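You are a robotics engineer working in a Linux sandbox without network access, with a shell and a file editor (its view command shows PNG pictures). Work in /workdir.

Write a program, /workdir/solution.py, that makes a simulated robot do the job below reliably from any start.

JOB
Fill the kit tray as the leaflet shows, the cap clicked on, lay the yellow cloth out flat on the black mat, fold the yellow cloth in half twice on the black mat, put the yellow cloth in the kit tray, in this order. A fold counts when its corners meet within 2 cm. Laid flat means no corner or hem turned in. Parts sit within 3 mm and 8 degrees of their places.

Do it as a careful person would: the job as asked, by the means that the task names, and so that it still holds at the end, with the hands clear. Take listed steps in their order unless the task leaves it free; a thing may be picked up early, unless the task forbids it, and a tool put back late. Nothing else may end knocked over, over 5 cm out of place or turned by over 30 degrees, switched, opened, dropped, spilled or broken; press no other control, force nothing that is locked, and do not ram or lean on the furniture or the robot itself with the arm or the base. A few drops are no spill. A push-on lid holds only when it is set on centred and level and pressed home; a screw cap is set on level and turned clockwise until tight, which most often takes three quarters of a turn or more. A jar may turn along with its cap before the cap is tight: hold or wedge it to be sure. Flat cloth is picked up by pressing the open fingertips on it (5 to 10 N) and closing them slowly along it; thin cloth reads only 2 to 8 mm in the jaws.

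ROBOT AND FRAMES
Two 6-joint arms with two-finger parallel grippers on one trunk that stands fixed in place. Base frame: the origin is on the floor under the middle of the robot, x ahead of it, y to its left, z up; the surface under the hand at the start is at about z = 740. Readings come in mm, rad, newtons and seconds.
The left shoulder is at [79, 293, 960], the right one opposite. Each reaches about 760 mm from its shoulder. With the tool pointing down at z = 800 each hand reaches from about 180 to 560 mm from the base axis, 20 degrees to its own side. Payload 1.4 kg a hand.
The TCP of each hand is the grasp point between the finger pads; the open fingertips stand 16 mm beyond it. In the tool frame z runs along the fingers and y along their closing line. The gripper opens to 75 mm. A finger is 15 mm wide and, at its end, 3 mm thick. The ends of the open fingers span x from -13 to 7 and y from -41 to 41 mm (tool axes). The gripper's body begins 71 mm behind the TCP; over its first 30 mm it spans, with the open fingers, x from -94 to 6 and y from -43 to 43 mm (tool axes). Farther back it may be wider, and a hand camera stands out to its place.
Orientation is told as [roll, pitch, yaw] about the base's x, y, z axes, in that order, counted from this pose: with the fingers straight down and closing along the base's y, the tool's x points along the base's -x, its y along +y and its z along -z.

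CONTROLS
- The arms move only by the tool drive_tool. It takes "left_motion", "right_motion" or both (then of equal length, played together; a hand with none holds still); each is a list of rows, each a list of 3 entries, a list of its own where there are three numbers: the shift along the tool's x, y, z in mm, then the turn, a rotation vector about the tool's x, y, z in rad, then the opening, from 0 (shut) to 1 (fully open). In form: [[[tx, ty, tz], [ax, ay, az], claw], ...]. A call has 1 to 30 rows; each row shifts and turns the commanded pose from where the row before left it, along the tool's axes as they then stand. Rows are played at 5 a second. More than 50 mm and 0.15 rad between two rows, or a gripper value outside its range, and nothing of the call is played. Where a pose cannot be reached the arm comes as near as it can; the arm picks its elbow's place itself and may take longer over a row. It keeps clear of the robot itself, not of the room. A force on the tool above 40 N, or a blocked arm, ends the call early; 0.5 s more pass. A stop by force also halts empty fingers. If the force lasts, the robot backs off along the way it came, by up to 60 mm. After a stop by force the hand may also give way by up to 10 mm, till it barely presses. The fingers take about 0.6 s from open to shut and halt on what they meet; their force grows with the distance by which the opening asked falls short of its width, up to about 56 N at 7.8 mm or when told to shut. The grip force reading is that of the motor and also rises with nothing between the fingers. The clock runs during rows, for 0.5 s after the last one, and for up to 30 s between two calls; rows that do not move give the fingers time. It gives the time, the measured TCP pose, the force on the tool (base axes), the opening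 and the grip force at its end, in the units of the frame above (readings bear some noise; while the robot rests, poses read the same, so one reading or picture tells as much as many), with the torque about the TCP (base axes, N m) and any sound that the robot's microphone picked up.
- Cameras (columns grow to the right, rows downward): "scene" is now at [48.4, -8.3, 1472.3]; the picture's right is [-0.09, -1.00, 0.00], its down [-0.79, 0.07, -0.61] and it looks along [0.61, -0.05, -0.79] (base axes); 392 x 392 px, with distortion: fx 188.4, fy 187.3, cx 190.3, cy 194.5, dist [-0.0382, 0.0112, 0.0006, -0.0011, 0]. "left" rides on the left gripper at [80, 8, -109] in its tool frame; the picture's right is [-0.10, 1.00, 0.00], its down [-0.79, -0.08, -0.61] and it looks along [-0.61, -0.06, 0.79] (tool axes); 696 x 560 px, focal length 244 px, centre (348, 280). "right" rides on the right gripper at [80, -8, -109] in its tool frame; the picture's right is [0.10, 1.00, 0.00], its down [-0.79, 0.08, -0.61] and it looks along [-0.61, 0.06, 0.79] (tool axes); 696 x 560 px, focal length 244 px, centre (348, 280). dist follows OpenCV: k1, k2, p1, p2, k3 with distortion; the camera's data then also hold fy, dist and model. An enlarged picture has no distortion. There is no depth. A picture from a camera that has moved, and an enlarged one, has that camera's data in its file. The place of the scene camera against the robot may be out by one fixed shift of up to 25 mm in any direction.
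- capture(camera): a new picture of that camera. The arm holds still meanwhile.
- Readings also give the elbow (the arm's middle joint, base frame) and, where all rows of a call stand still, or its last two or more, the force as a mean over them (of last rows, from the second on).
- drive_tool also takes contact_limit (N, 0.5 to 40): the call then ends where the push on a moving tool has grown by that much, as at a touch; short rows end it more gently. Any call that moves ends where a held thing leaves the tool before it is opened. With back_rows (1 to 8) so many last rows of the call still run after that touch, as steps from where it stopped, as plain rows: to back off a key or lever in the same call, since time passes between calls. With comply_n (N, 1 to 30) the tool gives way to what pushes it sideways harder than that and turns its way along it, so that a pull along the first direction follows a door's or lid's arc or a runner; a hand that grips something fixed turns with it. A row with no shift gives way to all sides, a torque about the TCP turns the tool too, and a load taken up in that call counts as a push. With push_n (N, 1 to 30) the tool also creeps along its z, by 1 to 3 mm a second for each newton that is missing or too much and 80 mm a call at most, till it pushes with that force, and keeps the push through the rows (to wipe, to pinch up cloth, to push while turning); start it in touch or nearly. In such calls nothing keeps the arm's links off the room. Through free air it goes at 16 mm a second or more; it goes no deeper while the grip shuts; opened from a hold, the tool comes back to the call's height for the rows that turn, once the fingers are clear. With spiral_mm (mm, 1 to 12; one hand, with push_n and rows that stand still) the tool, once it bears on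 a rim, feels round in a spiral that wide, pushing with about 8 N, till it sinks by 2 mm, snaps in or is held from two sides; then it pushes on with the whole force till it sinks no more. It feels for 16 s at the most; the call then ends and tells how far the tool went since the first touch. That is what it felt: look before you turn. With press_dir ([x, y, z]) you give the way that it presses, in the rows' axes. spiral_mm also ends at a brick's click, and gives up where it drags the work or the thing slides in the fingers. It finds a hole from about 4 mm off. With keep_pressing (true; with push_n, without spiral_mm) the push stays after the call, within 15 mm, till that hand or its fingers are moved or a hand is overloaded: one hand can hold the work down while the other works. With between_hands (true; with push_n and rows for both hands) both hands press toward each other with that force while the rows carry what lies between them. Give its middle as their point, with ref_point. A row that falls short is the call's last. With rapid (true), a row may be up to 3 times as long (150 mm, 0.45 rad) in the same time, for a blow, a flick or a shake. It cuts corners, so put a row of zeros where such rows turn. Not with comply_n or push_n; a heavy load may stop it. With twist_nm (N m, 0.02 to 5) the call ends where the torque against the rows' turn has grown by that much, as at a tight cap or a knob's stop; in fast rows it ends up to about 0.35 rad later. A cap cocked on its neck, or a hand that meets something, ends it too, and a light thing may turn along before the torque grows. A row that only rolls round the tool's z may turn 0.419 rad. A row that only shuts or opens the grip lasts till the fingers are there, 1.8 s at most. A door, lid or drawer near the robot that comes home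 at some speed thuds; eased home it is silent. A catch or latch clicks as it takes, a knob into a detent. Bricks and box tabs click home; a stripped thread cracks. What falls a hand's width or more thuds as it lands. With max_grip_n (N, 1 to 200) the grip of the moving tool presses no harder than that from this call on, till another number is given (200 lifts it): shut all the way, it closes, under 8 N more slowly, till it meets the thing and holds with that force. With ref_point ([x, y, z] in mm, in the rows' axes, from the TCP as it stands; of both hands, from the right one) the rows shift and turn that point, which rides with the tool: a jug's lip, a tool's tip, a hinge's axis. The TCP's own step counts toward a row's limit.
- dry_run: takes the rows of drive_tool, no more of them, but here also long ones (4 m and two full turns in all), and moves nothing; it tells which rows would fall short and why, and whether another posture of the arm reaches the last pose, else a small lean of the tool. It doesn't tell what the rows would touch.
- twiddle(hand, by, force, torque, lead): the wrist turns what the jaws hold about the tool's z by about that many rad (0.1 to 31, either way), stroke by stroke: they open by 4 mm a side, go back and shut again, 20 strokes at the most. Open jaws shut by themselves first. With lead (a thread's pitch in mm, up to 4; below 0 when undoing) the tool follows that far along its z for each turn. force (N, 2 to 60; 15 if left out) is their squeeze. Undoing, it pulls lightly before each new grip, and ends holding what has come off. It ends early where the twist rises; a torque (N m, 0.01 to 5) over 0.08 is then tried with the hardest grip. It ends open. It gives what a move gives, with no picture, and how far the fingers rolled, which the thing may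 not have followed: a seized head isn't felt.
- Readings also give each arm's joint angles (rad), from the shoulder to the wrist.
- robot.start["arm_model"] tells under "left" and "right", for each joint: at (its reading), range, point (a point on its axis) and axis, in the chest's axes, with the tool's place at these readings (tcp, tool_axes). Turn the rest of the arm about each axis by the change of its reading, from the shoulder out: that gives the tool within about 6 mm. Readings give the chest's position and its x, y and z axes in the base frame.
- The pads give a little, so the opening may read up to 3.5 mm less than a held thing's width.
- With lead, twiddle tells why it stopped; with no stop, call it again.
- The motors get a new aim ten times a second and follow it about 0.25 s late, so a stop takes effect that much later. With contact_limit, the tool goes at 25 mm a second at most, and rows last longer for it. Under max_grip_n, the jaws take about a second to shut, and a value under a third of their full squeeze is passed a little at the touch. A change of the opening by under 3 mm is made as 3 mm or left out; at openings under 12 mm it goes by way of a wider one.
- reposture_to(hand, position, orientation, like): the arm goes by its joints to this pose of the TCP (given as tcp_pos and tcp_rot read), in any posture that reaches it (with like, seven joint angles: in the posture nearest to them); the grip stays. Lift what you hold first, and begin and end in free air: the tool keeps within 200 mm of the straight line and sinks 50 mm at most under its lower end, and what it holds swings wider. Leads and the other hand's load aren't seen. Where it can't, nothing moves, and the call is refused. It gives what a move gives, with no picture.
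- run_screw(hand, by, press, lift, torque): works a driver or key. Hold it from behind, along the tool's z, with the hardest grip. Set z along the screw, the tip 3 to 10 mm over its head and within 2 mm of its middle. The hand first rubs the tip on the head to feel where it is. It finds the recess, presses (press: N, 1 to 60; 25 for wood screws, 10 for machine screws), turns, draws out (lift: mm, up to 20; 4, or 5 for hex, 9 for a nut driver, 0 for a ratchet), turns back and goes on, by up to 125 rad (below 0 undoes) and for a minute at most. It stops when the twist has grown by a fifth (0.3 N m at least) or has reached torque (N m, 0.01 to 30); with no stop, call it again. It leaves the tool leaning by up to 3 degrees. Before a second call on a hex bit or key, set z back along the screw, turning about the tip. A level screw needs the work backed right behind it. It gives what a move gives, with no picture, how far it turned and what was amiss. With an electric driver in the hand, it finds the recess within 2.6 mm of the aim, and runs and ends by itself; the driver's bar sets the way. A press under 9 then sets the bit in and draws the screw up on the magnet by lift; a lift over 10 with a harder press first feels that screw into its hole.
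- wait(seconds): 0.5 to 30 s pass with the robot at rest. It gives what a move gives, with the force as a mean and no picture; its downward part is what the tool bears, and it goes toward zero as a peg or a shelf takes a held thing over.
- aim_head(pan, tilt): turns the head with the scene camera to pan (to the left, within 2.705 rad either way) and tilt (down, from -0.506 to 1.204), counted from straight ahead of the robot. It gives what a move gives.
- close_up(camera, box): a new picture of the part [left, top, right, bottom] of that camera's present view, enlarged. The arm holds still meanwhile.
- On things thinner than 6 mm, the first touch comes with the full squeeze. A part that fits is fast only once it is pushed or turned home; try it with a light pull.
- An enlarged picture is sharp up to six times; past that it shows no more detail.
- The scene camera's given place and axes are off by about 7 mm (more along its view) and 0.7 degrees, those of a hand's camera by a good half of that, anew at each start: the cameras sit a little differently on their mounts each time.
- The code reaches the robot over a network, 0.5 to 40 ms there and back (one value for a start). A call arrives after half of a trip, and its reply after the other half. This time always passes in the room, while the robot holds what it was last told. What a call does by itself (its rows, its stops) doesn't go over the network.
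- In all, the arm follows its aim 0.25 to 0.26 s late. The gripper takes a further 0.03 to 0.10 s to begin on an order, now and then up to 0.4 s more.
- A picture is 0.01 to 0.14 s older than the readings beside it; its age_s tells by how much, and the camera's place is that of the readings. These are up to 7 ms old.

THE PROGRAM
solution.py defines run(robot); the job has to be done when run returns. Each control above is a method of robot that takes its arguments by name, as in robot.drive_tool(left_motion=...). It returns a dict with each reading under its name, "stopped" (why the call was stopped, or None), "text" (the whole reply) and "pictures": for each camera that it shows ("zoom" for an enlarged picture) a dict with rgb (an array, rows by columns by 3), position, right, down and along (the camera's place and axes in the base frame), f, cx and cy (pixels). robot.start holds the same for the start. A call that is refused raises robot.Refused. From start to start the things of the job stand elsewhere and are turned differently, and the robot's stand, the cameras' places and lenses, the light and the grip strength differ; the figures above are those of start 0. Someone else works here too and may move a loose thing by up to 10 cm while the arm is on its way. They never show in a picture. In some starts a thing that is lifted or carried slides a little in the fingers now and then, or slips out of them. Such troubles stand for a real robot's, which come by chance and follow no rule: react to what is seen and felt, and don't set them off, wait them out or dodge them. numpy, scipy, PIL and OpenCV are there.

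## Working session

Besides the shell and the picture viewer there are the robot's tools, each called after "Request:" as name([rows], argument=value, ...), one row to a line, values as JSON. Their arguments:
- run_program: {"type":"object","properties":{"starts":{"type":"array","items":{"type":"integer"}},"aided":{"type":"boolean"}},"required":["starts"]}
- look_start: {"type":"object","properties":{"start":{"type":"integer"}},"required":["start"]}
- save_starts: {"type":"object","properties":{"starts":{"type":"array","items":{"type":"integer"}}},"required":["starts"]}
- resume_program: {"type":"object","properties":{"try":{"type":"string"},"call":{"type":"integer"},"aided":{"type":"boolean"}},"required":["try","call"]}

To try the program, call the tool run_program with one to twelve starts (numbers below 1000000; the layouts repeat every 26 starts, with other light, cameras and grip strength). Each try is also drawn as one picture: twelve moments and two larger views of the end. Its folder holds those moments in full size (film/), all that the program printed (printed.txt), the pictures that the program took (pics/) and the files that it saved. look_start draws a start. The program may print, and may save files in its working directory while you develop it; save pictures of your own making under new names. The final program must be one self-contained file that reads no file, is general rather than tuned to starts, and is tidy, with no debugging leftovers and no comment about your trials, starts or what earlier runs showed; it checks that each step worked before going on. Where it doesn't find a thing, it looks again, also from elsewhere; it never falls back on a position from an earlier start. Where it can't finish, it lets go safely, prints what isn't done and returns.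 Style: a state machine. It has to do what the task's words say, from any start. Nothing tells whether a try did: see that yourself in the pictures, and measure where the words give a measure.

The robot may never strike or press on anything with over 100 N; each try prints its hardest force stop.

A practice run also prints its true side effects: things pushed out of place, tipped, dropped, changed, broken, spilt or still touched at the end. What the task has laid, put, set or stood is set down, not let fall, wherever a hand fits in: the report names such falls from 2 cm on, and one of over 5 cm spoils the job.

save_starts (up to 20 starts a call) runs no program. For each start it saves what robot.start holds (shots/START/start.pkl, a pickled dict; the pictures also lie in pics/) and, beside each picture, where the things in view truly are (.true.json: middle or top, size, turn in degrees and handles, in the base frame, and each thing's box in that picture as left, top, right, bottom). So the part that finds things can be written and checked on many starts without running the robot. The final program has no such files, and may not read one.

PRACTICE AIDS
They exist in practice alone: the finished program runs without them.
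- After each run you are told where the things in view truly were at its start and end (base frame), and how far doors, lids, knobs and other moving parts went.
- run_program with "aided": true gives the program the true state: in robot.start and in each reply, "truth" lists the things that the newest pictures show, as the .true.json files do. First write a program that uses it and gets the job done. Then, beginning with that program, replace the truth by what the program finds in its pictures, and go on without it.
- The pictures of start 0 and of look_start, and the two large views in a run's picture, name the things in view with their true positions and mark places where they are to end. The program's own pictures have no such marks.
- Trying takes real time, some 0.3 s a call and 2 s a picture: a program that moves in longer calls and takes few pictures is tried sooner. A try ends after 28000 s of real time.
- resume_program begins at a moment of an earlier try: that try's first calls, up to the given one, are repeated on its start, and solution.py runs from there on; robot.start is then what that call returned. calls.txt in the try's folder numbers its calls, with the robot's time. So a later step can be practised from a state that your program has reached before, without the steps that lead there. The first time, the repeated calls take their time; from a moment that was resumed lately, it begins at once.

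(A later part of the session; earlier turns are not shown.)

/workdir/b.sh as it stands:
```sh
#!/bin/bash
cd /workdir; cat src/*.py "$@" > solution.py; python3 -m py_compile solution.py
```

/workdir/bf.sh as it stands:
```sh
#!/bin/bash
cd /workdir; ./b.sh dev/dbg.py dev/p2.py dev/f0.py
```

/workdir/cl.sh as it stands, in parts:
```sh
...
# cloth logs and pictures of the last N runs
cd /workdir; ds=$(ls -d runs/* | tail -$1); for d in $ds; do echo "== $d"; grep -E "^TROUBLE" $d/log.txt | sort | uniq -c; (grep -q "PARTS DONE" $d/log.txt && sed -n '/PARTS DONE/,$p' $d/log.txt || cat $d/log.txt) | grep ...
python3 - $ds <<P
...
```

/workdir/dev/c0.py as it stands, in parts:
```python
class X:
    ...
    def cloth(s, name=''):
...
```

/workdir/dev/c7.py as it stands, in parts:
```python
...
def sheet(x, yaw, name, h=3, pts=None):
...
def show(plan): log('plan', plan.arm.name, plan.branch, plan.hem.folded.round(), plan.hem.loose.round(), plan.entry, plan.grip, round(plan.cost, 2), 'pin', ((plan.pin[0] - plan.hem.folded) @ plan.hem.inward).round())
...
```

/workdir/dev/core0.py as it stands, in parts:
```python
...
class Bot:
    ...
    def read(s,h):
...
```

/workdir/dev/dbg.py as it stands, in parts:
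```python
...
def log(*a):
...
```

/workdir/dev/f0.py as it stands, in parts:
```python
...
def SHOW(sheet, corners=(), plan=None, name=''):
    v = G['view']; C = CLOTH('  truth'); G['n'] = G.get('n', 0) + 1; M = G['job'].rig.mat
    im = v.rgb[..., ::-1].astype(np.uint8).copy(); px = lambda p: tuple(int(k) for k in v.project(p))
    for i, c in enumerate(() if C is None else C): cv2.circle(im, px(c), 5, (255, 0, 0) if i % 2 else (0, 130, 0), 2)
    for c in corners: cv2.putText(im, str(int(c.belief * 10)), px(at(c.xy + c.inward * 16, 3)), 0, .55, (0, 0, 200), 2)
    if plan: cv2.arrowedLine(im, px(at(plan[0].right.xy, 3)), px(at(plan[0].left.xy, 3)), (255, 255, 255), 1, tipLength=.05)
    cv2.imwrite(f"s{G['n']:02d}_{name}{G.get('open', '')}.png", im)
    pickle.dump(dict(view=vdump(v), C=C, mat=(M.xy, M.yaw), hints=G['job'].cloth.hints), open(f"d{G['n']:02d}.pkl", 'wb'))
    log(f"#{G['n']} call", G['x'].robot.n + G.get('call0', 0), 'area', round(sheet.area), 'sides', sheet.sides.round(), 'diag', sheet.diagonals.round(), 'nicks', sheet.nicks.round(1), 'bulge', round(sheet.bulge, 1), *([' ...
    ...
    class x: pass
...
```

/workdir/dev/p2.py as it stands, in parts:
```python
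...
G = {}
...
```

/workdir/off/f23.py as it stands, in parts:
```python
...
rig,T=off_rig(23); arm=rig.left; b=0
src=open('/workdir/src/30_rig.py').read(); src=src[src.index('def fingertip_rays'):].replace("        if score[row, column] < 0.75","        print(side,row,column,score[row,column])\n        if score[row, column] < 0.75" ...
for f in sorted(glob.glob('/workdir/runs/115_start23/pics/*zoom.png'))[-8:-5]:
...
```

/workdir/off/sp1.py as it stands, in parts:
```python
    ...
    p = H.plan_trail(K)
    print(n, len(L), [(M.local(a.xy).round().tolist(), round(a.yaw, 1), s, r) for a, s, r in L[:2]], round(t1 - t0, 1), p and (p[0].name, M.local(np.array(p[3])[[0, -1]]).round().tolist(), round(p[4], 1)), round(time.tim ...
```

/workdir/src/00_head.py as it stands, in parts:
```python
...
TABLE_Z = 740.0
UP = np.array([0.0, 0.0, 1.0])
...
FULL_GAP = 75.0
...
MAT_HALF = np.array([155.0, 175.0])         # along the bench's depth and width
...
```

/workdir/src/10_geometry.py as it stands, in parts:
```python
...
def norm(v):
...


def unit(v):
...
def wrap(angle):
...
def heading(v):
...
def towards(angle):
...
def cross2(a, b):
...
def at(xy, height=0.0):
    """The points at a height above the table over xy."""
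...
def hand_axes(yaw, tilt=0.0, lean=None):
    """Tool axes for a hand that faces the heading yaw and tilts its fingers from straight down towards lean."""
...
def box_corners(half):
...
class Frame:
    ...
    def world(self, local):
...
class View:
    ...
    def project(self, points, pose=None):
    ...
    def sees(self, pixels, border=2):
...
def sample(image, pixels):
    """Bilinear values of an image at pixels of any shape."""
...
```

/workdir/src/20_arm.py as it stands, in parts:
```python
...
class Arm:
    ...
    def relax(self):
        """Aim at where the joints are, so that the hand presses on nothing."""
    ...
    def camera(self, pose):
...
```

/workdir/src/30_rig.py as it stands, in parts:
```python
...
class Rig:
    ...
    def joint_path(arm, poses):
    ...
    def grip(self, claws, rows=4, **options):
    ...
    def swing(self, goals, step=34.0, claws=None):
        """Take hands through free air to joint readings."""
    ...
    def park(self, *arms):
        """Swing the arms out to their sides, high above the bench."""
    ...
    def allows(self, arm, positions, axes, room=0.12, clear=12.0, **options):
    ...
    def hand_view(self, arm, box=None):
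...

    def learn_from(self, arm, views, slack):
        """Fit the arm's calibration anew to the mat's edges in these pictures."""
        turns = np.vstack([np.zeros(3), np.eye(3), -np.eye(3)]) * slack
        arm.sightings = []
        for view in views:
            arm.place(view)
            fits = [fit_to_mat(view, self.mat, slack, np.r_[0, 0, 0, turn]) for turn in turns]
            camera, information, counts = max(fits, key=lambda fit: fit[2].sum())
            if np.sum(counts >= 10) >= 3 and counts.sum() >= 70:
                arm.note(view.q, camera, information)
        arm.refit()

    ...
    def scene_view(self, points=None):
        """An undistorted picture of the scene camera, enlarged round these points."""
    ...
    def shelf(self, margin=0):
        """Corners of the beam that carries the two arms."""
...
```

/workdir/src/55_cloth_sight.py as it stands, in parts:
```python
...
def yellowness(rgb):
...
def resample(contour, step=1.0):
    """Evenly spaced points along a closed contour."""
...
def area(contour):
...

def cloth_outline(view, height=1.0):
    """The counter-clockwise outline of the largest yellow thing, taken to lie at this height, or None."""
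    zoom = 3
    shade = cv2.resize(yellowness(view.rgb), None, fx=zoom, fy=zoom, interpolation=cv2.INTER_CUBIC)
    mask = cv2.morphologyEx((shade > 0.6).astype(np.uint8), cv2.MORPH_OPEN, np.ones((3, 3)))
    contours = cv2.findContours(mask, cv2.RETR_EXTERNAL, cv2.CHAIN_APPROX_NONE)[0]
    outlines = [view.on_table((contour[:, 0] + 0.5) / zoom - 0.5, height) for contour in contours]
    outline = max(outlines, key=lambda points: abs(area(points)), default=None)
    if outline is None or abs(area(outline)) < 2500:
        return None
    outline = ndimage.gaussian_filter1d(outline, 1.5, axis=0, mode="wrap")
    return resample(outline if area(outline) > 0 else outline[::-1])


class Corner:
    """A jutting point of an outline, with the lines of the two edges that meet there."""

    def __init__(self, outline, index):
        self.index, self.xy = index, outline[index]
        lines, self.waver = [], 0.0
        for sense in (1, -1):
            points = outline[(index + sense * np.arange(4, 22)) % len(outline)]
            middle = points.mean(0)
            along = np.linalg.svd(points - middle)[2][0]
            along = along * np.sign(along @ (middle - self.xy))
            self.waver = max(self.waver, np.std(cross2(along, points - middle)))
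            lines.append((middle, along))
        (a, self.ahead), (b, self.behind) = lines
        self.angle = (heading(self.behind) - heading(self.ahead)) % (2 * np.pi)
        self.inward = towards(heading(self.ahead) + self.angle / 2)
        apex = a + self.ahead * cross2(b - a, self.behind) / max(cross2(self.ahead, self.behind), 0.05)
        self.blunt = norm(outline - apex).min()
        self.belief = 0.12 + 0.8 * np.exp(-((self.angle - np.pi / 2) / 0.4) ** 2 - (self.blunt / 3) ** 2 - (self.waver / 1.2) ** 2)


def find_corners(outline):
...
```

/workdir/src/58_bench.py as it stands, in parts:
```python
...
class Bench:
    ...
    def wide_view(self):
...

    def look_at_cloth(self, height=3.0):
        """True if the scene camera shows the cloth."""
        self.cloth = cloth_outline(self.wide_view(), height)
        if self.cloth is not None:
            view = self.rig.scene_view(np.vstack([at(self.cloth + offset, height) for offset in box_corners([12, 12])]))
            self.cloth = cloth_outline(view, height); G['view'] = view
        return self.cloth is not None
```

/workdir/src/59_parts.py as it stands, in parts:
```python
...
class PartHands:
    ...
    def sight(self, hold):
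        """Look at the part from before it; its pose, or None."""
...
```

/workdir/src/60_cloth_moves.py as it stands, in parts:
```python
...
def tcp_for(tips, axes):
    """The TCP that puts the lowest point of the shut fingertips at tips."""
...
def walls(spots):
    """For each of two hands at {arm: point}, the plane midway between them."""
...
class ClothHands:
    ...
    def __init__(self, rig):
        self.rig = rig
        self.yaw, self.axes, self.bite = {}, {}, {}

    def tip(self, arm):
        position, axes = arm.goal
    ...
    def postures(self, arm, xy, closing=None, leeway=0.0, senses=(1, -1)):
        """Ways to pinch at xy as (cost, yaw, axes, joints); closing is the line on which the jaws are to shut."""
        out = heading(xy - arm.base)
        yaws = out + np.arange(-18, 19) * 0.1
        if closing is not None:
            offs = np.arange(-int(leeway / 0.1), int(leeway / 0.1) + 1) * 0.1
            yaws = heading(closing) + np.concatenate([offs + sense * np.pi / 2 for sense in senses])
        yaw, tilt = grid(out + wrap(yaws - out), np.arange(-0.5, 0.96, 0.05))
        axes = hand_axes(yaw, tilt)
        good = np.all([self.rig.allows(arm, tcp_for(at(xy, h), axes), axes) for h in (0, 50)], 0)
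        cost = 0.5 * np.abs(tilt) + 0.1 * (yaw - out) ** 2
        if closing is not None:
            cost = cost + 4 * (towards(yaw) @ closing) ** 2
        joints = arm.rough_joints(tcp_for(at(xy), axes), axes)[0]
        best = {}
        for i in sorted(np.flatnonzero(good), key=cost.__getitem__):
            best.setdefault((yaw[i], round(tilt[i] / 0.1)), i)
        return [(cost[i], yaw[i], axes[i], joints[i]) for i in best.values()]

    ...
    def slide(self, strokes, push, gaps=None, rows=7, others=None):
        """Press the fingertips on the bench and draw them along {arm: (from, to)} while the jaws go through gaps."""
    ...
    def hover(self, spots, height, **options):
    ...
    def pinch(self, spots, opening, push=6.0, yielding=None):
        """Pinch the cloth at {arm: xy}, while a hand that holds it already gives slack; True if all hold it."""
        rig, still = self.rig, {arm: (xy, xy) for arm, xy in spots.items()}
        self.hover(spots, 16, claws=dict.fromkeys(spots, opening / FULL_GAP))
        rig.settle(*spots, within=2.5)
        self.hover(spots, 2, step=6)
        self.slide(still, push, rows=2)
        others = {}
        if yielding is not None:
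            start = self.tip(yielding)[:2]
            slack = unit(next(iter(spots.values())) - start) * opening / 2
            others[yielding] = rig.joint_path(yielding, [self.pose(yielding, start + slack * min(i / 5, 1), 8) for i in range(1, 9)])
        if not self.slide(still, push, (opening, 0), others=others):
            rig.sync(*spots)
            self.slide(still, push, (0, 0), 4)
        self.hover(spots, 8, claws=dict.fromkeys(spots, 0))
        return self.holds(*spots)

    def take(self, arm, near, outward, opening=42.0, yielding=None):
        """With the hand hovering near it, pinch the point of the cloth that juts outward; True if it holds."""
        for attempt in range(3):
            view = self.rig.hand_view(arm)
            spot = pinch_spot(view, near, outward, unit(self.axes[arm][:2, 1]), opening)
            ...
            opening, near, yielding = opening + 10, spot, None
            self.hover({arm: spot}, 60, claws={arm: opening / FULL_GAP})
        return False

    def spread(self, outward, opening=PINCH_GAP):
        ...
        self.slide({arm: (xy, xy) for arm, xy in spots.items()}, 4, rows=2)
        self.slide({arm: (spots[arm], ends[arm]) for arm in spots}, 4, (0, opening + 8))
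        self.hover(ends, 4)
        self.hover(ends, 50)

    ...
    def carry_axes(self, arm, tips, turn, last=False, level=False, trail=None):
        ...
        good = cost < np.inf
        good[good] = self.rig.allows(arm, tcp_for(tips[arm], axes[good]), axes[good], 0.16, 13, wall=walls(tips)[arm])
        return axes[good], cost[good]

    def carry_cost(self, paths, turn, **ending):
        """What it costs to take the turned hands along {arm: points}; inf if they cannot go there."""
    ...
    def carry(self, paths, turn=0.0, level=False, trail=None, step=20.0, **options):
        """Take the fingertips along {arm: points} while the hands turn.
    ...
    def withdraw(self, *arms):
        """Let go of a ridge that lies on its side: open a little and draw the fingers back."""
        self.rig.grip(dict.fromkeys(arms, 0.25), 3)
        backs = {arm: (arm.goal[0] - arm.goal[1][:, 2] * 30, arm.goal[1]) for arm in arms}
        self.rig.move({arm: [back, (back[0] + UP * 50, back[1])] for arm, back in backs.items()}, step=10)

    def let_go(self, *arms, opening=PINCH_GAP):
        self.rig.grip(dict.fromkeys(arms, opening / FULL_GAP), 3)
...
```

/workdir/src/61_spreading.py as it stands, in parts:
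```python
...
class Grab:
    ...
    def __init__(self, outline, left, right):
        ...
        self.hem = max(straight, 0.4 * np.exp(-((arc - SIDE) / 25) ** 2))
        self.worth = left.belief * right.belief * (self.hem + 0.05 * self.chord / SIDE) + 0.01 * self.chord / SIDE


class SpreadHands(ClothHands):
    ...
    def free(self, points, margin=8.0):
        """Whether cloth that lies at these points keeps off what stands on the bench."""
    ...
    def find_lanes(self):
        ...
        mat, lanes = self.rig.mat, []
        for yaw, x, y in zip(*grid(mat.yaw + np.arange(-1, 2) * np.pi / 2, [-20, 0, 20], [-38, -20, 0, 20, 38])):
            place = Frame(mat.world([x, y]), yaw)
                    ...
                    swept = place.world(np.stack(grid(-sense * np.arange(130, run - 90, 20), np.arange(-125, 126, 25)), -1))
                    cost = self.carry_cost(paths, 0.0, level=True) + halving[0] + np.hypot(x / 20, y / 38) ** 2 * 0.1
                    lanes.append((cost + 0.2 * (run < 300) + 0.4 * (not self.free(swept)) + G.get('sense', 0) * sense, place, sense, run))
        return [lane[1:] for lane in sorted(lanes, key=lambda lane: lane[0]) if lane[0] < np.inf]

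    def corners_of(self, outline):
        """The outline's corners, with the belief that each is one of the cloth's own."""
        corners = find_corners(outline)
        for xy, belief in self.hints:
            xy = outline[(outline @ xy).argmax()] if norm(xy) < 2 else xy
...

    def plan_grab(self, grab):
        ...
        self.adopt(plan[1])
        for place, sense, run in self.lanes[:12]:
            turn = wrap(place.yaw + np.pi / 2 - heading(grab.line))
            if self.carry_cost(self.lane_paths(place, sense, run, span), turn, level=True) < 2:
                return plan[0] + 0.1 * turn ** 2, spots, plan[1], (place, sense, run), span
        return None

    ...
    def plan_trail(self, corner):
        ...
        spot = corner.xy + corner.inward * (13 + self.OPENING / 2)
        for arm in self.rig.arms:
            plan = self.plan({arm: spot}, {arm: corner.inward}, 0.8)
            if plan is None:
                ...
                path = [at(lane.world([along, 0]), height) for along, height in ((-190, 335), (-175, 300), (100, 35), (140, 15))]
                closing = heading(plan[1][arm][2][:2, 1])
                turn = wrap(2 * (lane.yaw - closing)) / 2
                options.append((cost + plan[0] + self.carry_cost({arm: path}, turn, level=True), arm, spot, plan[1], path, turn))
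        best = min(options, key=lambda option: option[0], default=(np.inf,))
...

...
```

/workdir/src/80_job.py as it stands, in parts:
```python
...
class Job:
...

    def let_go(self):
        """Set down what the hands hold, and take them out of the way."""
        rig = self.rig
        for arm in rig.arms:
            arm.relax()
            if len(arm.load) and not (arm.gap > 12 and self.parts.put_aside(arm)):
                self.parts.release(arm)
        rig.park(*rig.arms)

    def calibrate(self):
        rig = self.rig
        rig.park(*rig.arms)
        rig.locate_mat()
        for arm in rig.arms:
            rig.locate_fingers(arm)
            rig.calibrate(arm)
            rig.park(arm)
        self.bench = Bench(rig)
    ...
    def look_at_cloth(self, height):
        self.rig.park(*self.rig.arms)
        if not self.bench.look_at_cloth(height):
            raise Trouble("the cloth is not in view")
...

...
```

```bash
cd /workdir; python3 - <<'E'
import re
def sub(f, a, b, n=1):
    s = open(f).read(); assert a in s, (f, a); open(f, 'w').write(s.replace(a, b, n))
f = 'src/55_cloth_sight.py'; s = open(f).read()
i, j = s.index('def cloth_outline'), s.index('class Corner')
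s = s[:i] + '''def cloth_outline(views, height, middle, half, cell):
    """The counter-clockwise outline of the largest yellow thing round middle, taken to lie at this height, or None;
    and those points of it where it goes on out of sight."""
    steps = np.arange(-half, half, cell)
    points = at(middle + np.stack(np.meshgrid(steps, steps), -1), height)
    yellow, seen = np.zeros((2,) + points.shape[:2], bool)
    for view in views:
        pixels = view.project(points)
        fresh = view.sees(pixels) & ~seen
        yellow[fresh], seen = sample(yellowness(view.rgb), pixels[fresh]) > 0.6, seen | fresh
    mask = cv2.morphologyEx(yellow.astype(np.uint8), cv2.MORPH_OPEN, np.ones((2, 2)), anchor=(0, 0))
    contours = cv2.findContours(mask, cv2.RETR_EXTERNAL, cv2.CHAIN_APPROX_NONE)[0]
    contour = max(contours, key=cv2.contourArea, default=None)
    if contour is None or cv2.contourArea(contour) * cell ** 2 < 2500:
        return None, None
    columns, rows = contour[:, 0].T
    outline = ndimage.gaussian_filter1d(points[rows, columns, :2], 1.2, axis=0, mode="wrap")
    cut = ndimage.binary_dilation(~seen, iterations=3, border_value=1)[rows, columns]
    return resample(outline if area(outline) > 0 else outline[::-1]), outline[cut]


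''' + s[j:]
s = s.replace('''    mask = cv2.morphologyEx(yellow.astype(np.uint8), cv2.MORPH_OPEN, np.ones((2, 2)), anchor=(0, 0))
''', '''    mask = ndimage.binary_opening(yellow).astype(np.uint8)
''')
open(f, 'w').write(s)
f = 'src/58_bench.py'; s = open(f).read()
s = s[:s.index('    def look_at_cloth')] + '''    def look_at_cloth(self, height=3.0, closely=False):
        """True if the cameras show the cloth; closely, a hand's camera fills in what the scene camera does not show."""
        rig = self.rig
        rough = cloth_outline([self.wide_view()], height, rig.mat.world([0, 130]), 420, 3)[0]
        if rough is None or not closely:
            self.cloth = rough
            return rough is not None
        views = [rig.scene_view(np.vstack([at(rough + offset, height) for offset in box_corners([14, 14])]))]; G['view'] = views[0]
        while True:
            self.cloth, cut = cloth_outline(views, height, (rough.min(0) + rough.max(0)) / 2, np.ptp(rough, axis=0).max() / 2 + 70, 0.7)
            if self.cloth is None or len(cut) == 0 or len(views) > 2:
                return self.cloth is not None
            view = rig.peek(at(cut[np.argsort(cut[:, 0])[len(cut) // 2]] + box_corners([55, 55]))); log('   peek', len(cut), cut.mean(0), view is not None)
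            if view is None:
                return True
            views.append(view); G['peek'] = view
'''
open(f, 'w').write(s)
sub('src/30_rig.py', '''    def learn_from(self''', '''    def peek(self, points):
        """A picture of these points from the hand's camera that can look down on them best, or None."""
        middle, draw, options = points.mean(0), self.chance.uniform, []
        for arm in self.arms:
            positions = at(middle[:2] + draw(-220, 220, (6000, 2)), 0) + UP * draw(110, 260, (6000, 1))
            axes = hand_axes(draw(-np.pi, np.pi, 6000), draw(0, 0.9, 6000), draw(-np.pi, np.pi, 6000))
            eyes, lenses = arm.camera((positions, axes))
            local = (points - eyes[:, None]) @ lenses
            u, v = np.moveaxis(local[..., :2] / np.maximum(local[..., 2:], 1), -1, 0)
            good = ((np.abs(u) < 1.2) & (v > -1.05) & (v < -0.05)).all(1) & (eyes[:, 0] > self.shelf(40)[:, 0].max())
            good[good] = self.allows(arm, positions[good], axes[good], 0.15, 30, gap=FULL_GAP)
            costs = norm(eyes - middle) / 300 + 2 * norm(unit(eyes - middle)[:, :2])
            options += [(costs[i], arm, (positions[i], axes[i])) for i in np.flatnonzero(good)]
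        if not options:
            return None
        _, arm, pose = min(options, key=lambda option: option[0])
        self.swing({arm: self.joint_path(arm, [pose])[0]})
        view = self.hand_view(arm)
        self.park(arm)
        return view

    def learn_from(self''')
f = 'src/60_cloth_moves.py'
sub(f, "        self.yaw, self.axes, self.bite = {}, {}, {}\n", "        self.yaw, self.axes, self.bite = {}, {}, {}\n        self.holding = set()\n")
sub(f, "        good = np.all([self.rig.allows(arm, tcp_for(at(xy, h), axes), axes) for h in (0, 50)], 0)\n        cost = 0.5 * np.abs(tilt) + 0.1 * (yaw - out) ** 2",
 "        stations = at(xy), at(xy, 60), at(xy + towards(out) * 25, 50)\n        good = np.all([self.rig.allows(arm, tcp_for(tip, axes), axes) for tip in stations], 0)\n        cost = 0.5 * np.abs(tilt) + 0.1 * (yaw - out) ** 2")
sub(f, "        self.slide(still, push, rows=2)\n        others = {}", "        self.slide(still, push, rows=2)\n        self.holding |= set(spots)\n        others = {}")
sub(f, "            self.hover({arm: spot}, 60, claws={arm: opening / FULL_GAP})\n", "            self.hover({arm: spot}, 55, claws={arm: opening / FULL_GAP})\n            self.holding.discard(arm)\n")
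sub(f, "4, (0, opening + 8))\n", "4, (0, opening + 8))\n        self.holding -= set(spots)\n")
sub(f, "        self.rig.grip(dict.fromkeys(arms, 0.25), 3)\n", "        self.rig.grip(dict.fromkeys(arms, 0.25), 3)\n        self.holding -= set(arms)\n")
sub(f, '''        good[good] = self.rig.allows(arm, tcp_for(tips[arm], axes[good]), axes[good], 0.16, 13, wall=walls(tips)[arm])
''', '''        good[good] = self.rig.allows(arm, tcp_for(tips[arm], axes[good]), axes[good], 0.16, 13, wall=walls(tips)[arm])
        for side, height in itertools.product((-28, 28), (2, 50)) if level and last else ():
            good[good] = self.rig.allows(arm, tcp_for(at(tips[arm][:2] + axes[good, :2, 1] * side, height), axes[good]), axes[good], 0.05, 5)
''')
s = open(f).read(); s = s[:s.index('    def let_go(self, *arms')] + '''    def let_go(self):
        """Lower the cloth that the hands hold, over the mat if they can get there, and open them."""
        rig, tips = self.rig, {arm: self.tip(arm) for arm in self.holding}
        if not tips:
            return
        middle = np.mean(list(tips.values()), 0)
        for xy in (rig.mat.world(np.clip(rig.mat.local(middle), -60, 60)), middle[:2]):
            offset = at(xy, min(middle[2] - TABLE_Z, 30)) - middle
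            try:
                if middle[2] > TABLE_Z + 40:
                    self.carry({arm: [tip + offset * [1, 1, 0], tip + offset] for arm, tip in tips.items()})
                break
            except Trouble:
                continue
        rig.grip(dict.fromkeys(tips, 0.6), 5)
        self.holding = set()
'''
open(f, 'w').write(s)
f = 'src/61_spreading.py'
sub(f, '''        self.worth = left''', '''        self.sense = np.sign(cross2(self.line, right.xy - outline.mean(0)) * -1 or 1) * 1
        self.worth = left''')
sub(f, "        self.sense = np.sign(cross2(self.line, right.xy - outline.mean(0)) * -1 or 1) * 1\n", "        self.sense = 1 if cross2(self.line, outline.mean(0) - right.xy) > 0 else -1       # the hands move away from the cloth\n")
sub(f, "for place, sense, run in self.lanes[:12]:", "for place, sense, run, cost in [lane for lane in self.lanes if lane[1] == grab.sense][:12]:")
sub(f, "return plan[0] + 0.1 * turn ** 2, spots", "return plan[0] + 0.1 * turn ** 2 + cost, spots")
sub(f, "[-20, 0, 20], [-38, -20, 0, 20, 38])):", "[-20, 0, 20, 60, 100], [-38, -20, 0, 20, 38])):")
sub(f, "+ np.hypot(x / 20, y / 38) ** 2 * 0.1", "+ np.hypot(x / 20, y / 38) * 0.1 + (x > 20)")
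sub(f, '''lanes.append((cost + 0.2 * (run < 300) + 0.4 * (not self.free(swept)) + G.get('sense', 0) * sense, place, sense, run))
        return [lane[1:] for lane in sorted(lanes, key=lambda lane: lane[0]) if lane[0] < np.inf]''', '''lanes.append((place, sense, run, cost + 0.2 * (run < 300) + 0.4 * (not self.free(swept))))
        return sorted((lane for lane in lanes if lane[3] < np.inf), key=lambda lane: lane[3])''')
sub(f, '''        corners = find_corners(outline)
''', '''        corners = [corner for corner in find_corners(outline) if self.rig.mat.local(corner.xy)[0] > -MAT_HALF[0] - 22]
''')
sub(f, '''        for arm in self.rig.arms:
            plan = self.plan({arm: spot}, {arm: corner.inward}, 0.8)''', '''        for arm, sense in itertools.product(self.rig.arms, (1, -1)):
            plan = self.plan({arm: spot}, {arm: corner.inward}, 0.8, (sense,))''')
sub(f, '''                closing = heading(plan[1][arm][2][:2, 1])
                turn = wrap(2 * (lane.yaw - closing)) / 2
''', '''                turn = wrap(lane.yaw + sense * np.pi / 2 - plan[1][arm][1] + np.pi)
''')
f = 'src/80_job.py'
sub(f, "self.bench.look_at_cloth(height)", "self.bench.look_at_cloth(height, closely=True)")
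sub(f, '''        for arm in rig.arms:
            arm.relax()
''', '''        if self.cloth is not None:
            self.cloth.let_go()
        for arm in rig.arms:
            arm.relax()
''')
sub('dev/f0.py', "    pickle.dump(dict(view", "    if 'peek' in G: cv2.imwrite(f\"p{G['n']:02d}.png\", G.pop('peek').rgb[..., ::-1].astype(np.uint8))\n    pickle.dump(dict(outline=sheet.outline, view")
sub('off/sp1.py', "[(M.local(a.xy).round().tolist(), round(a.yaw, 1), s, r) for a, s, r in L[:2]]", "[(M.local(a.xy).round().tolist(), round(a.yaw, 1), s, r, round(c, 2)) for k in (1, -1) for a, s, r, c in [x for x in L if x[1] == k][:1]]")
E
./bf.sh; python3 off/sp1.py 0 1 17 23 8 7 3 13 16 24 19 | sed 's/np.float64//g'
```

```text
0 74 [([20.0, 20.0], 0.0, 1, 330, (0.47)), ([0.0, 0.0], 0.0, -1, 330, (0.53))] 5.6 ('right', [[53.0, -116.0], [-74.0, 189.0]], (-1.3)) 1.9
1 80 [([0.0, 0.0], 0.0, 1, 280, (0.56)), ([0.0, 0.0], 0.0, -1, 330, (0.48))] 5.3 ('left', [[20.0, 160.0], [20.0, -170.0]], (1.3)) 1.0
17 50 [([60.0, -38.0], 0.0, 1, 280, (2.15)), ([0.0, -38.0], 0.0, -1, 330, (0.65))] 3.9 ('left', [[20.0, -220.0], [20.0, 110.0]], (-1.8)) 1.1
23 44 [([-20.0, 38.0], 0.0, 1, 330, (0.62)), ([-20.0, 38.0], 0.0, -1, 330, (0.83))] 3.0 ('right', [[53.0, -116.0], [-74.0, 189.0]], (-1.6)) 1.6
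8 36 [([20.0, 38.0], 0.0, 1, 280, (1.0)), ([-20.0, 38.0], 0.0, -1, 330, (0.8))] 2.7 ('right', [[53.0, -116.0], [-74.0, 189.0]], (-1.9)) 1.3
7 61 [([60.0, 38.0], 0.0, 1, 280, (1.93)), ([0.0, 0.0], 0.0, -1, 330, (0.57))] 4.6 ('right', [[53.0, -116.0], [-74.0, 189.0]], (-1.2)) 1.6
3 27 [([20.0, 38.0], 0.8, 1, 280, (0.61)), ([0.0, 0.0], 0.8, -1, 280, (0.5))] 1.9 ('right', [[154.0, -74.0], [-79.0, 159.0]], (-0.9)) 1.2
13 53 [([20.0, 38.0], 0.8, 1, 280, (0.57)), ([0.0, 0.0], 0.8, -1, 280, (0.52))] 3.5 ('right', [[154.0, -74.0], [-79.0, 159.0]], (-1.1)) 1.5
16 12 [([60.0, 38.0], 0.8, 1, 280, (1.79)), ([20.0, 38.0], 0.8, -1, 330, (0.87))] 1.2 ('right', [[154.0, -74.0], [-79.0, 159.0]], (-0.9)) 1.2
24 57 [([20.0, 38.0], 0.8, 1, 330, (0.42)), ([0.0, 0.0], 0.8, -1, 280, (0.45))] 3.6 ('right', [[53.0, -116.0], [-74.0, 189.0]], (-1.6)) 1.8
19 53 [([20.0, 38.0], 0.8, 1, 280, (0.57)), ([0.0, 0.0], 0.8, -1, 280, (0.52))] 3.6 ('left', [[53.0, -116.0], [-74.0, 189.0]], (-1.3)) 0.8
```

```bash
cd /workdir; wc -l src/* dev/*.py; cat bf.sh cl.sh; cat dev/f0.py; cat dev/params.txt
```

```text
    25 src/00_head.py
   279 src/10_geometry.py
   285 src/20_arm.py
   393 src/30_rig.py
   247 src/40_tray.py
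   116 src/55_cloth_sight.py
   118 src/58_bench.py
   353 src/59_parts.py
   264 src/60_cloth_moves.py
   168 src/61_spreading.py
   314 src/62_folding.py
   160 src/80_job.py
    27 dev/c0.py
    15 dev/c1.py
     3 dev/c2.py
    35 dev/c3.py
    75 dev/c4.py
   167 dev/c5.py
    77 dev/c6.py
    45 dev/c7.py
    26 dev/cal.py
    79 dev/core0.py
    46 dev/dbg.py
    12 dev/e1.py
    16 dev/e2.py
    14 dev/e3.py
    46 dev/f0.py
     6 dev/j0.py
    10 dev/p0.py
    12 dev/p1.py
    13 dev/p2.py
    19 dev/p3.py
    20 dev/p4.py
     9 dev/p5.py
     7 dev/y.py
  3501 total
#!/bin/bash
cd /workdir; ./b.sh dev/dbg.py dev/p2.py dev/f0.py
#!/bin/bash
# cloth logs and pictures of the last N runs
cd /workdir; ds=$(ls -d runs/* | tail -$1); for d in $ds; do echo "== $d"; grep -E "^TROUBLE" $d/log.txt | sort | uniq -c; (grep -q "PARTS DONE" $d/log.txt && sed -n '/PARTS DONE/,$p' $d/log.txt || cat $d/log.txt) | grep -E "${2:-.}" | sed 's/np.float64//g; s/array//g; s/, /,/g' | cut -c1-${5:-200}; done
python3 - $ds <<P
import sys, glob, cv2, numpy as np
h, cols = ${4:-190}, ${3:-8}; rows = []
for d in sys.argv[1:]:
    ims = []
    for f in sorted(glob.glob(d + '/s[0-9]*.png')):
        im = cv2.imread(f); im = cv2.resize(im, (h, h), interpolation=cv2.INTER_AREA); cv2.putText(im, d.split('start')[-1] + ' ' + f.split('/s')[-1][:-4], (2, 12), 0, .42, (0, 0, 255), 1, cv2.LINE_AA); ims.append(im)
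    for i in range(0, len(ims), cols): r = ims[i:i + cols]; rows.append(np.hstack(r + [np.zeros((h, h, 3), np.uint8)] * (cols - len(r))))
cv2.imwrite('view/a.png', np.vstack(rows) if rows else np.zeros((9, 9, 3), np.uint8))
P
def CLOTH(name='', show=True):
    T = G['x'].robot.capture(camera='scene').get('truth'); rig = G['job'].rig
    if not T: return
    if thing(T, 'black mat', 'top') and 'W' not in G: G['W'] = truth_frame(rig, T)
    c = thing(T, 'yellow cloth')
    if c is None or 'W' not in G: return log(name, 'no cloth')
    C = G['W'](c['own_corners']); G['open'] = c['lies_open']
    if show: log(name, np.c_[rig.mat.local(C), C[:, 2] - 740].round().astype(int).tolist(), 'top', c['top_z'] - 740, 'open', c['lies_open'])
    return C
def SHOW(sheet, corners=(), plan=None, name=''):
    v = G['view']; C = CLOTH('  truth'); G['n'] = G.get('n', 0) + 1; M = G['job'].rig.mat
    im = v.rgb[..., ::-1].astype(np.uint8).copy(); px = lambda p: tuple(int(k) for k in v.project(p))
    for i, c in enumerate(() if C is None else C): cv2.circle(im, px(c), 5, (255, 0, 0) if i % 2 else (0, 130, 0), 2)
    for c in corners: cv2.putText(im, str(int(c.belief * 10)), px(at(c.xy + c.inward * 16, 3)), 0, .55, (0, 0, 200), 2)
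    if plan: cv2.arrowedLine(im, px(at(plan[0].right.xy, 3)), px(at(plan[0].left.xy, 3)), (255, 255, 255), 1, tipLength=.05)
    cv2.imwrite(f"s{G['n']:02d}_{name}{G.get('open', '')}.png", im)
    if 'peek' in G: cv2.imwrite(f"p{G['n']:02d}.png", G.pop('peek').rgb[..., ::-1].astype(np.uint8))
    pickle.dump(dict(outline=sheet.outline, view=vdump(v), C=C, mat=(M.xy, M.yaw), hints=G['job'].cloth.hints), open(f"d{G['n']:02d}.pkl", 'wb'))
    log(f"#{G['n']} call", G['x'].robot.n + G.get('call0', 0), 'area', round(sheet.area), 'sides', sheet.sides.round(), 'diag', sheet.diagonals.round(), 'nicks', sheet.nicks.round(1), 'bulge', round(sheet.bulge, 1), *(['worth', round(plan[0].worth, 2), 'hem', round(plan[0].hem, 2), 'chord', round(plan[0].chord)] if plan else []))
def resumed(robot):
    import glob
    n = start_no(); f = sorted(glob.glob(f'/workdir/runs/*_start{n}/state.pkl'))[-1]
    if not os.path.exists(f'/workdir/shots/{n}'): os.symlink(f'/workdir/shots/{n % 26}', f'/workdir/shots/{n}')
    job = Job.__new__(Job); job.rig, d = load_state(robot, f); job.troubles = 0; job.home = None; rig = job.rig
    B = job.bench = Bench(rig); job.parts, job.cloth = PartHands(rig, B), FoldHands(rig); B.tray = Tray(*d['tray'])
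    for p in PARTS: B.put(p, B.seat(p))
    return job
@guard
def run(robot):
    robot = Spy(robot)
    class x: pass
    x.robot = robot; G['x'] = x; P = eval('dict(' + open('/workdir/dev/params.txt').read() + ')'); G.update(P)
    if robot.start['clock'] > 1:
        job = G['job'] = resumed(robot); job.run(P.get('state', 'flatten'))
    else:
        job = G['job'] = Job(robot); flatten = job.flatten; snap = SNAP
        globals()['SNAP'] = globals()['TRUTH'] = lambda *a: None
        def first():
            save_state(job.rig, 'state.pkl', tray=(job.bench.tray.xy, job.bench.tray.yaw), calls=robot.n); log('PARTS DONE at call', robot.n); job.flatten = flatten
            return 'flatten'
        job.flatten = first; job.run()
def FILM(name, pts=None):
    rig = G['job'].rig; v = rig.scene_view(np.vstack([at(rig.mat.world(box_corners(MAT_HALF + 10)), h) for h in (0, 120)]) if pts is None else pts); C = CLOTH(name); G['k'] = G.get('k', 0) + 1
    im = v.rgb[..., ::-1].astype(np.uint8).copy()
    for i, c in enumerate(() if C is None else C): cv2.circle(im, tuple(int(k) for k in v.project(c)), 5, (255, 0, 0) if i % 2 else (0, 130, 0), 2)
    cv2.imwrite(f"s{G.get('n', 0):02d}z{G['k']:02d}_{name.strip()}.png", im)
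max=1, film=1
```

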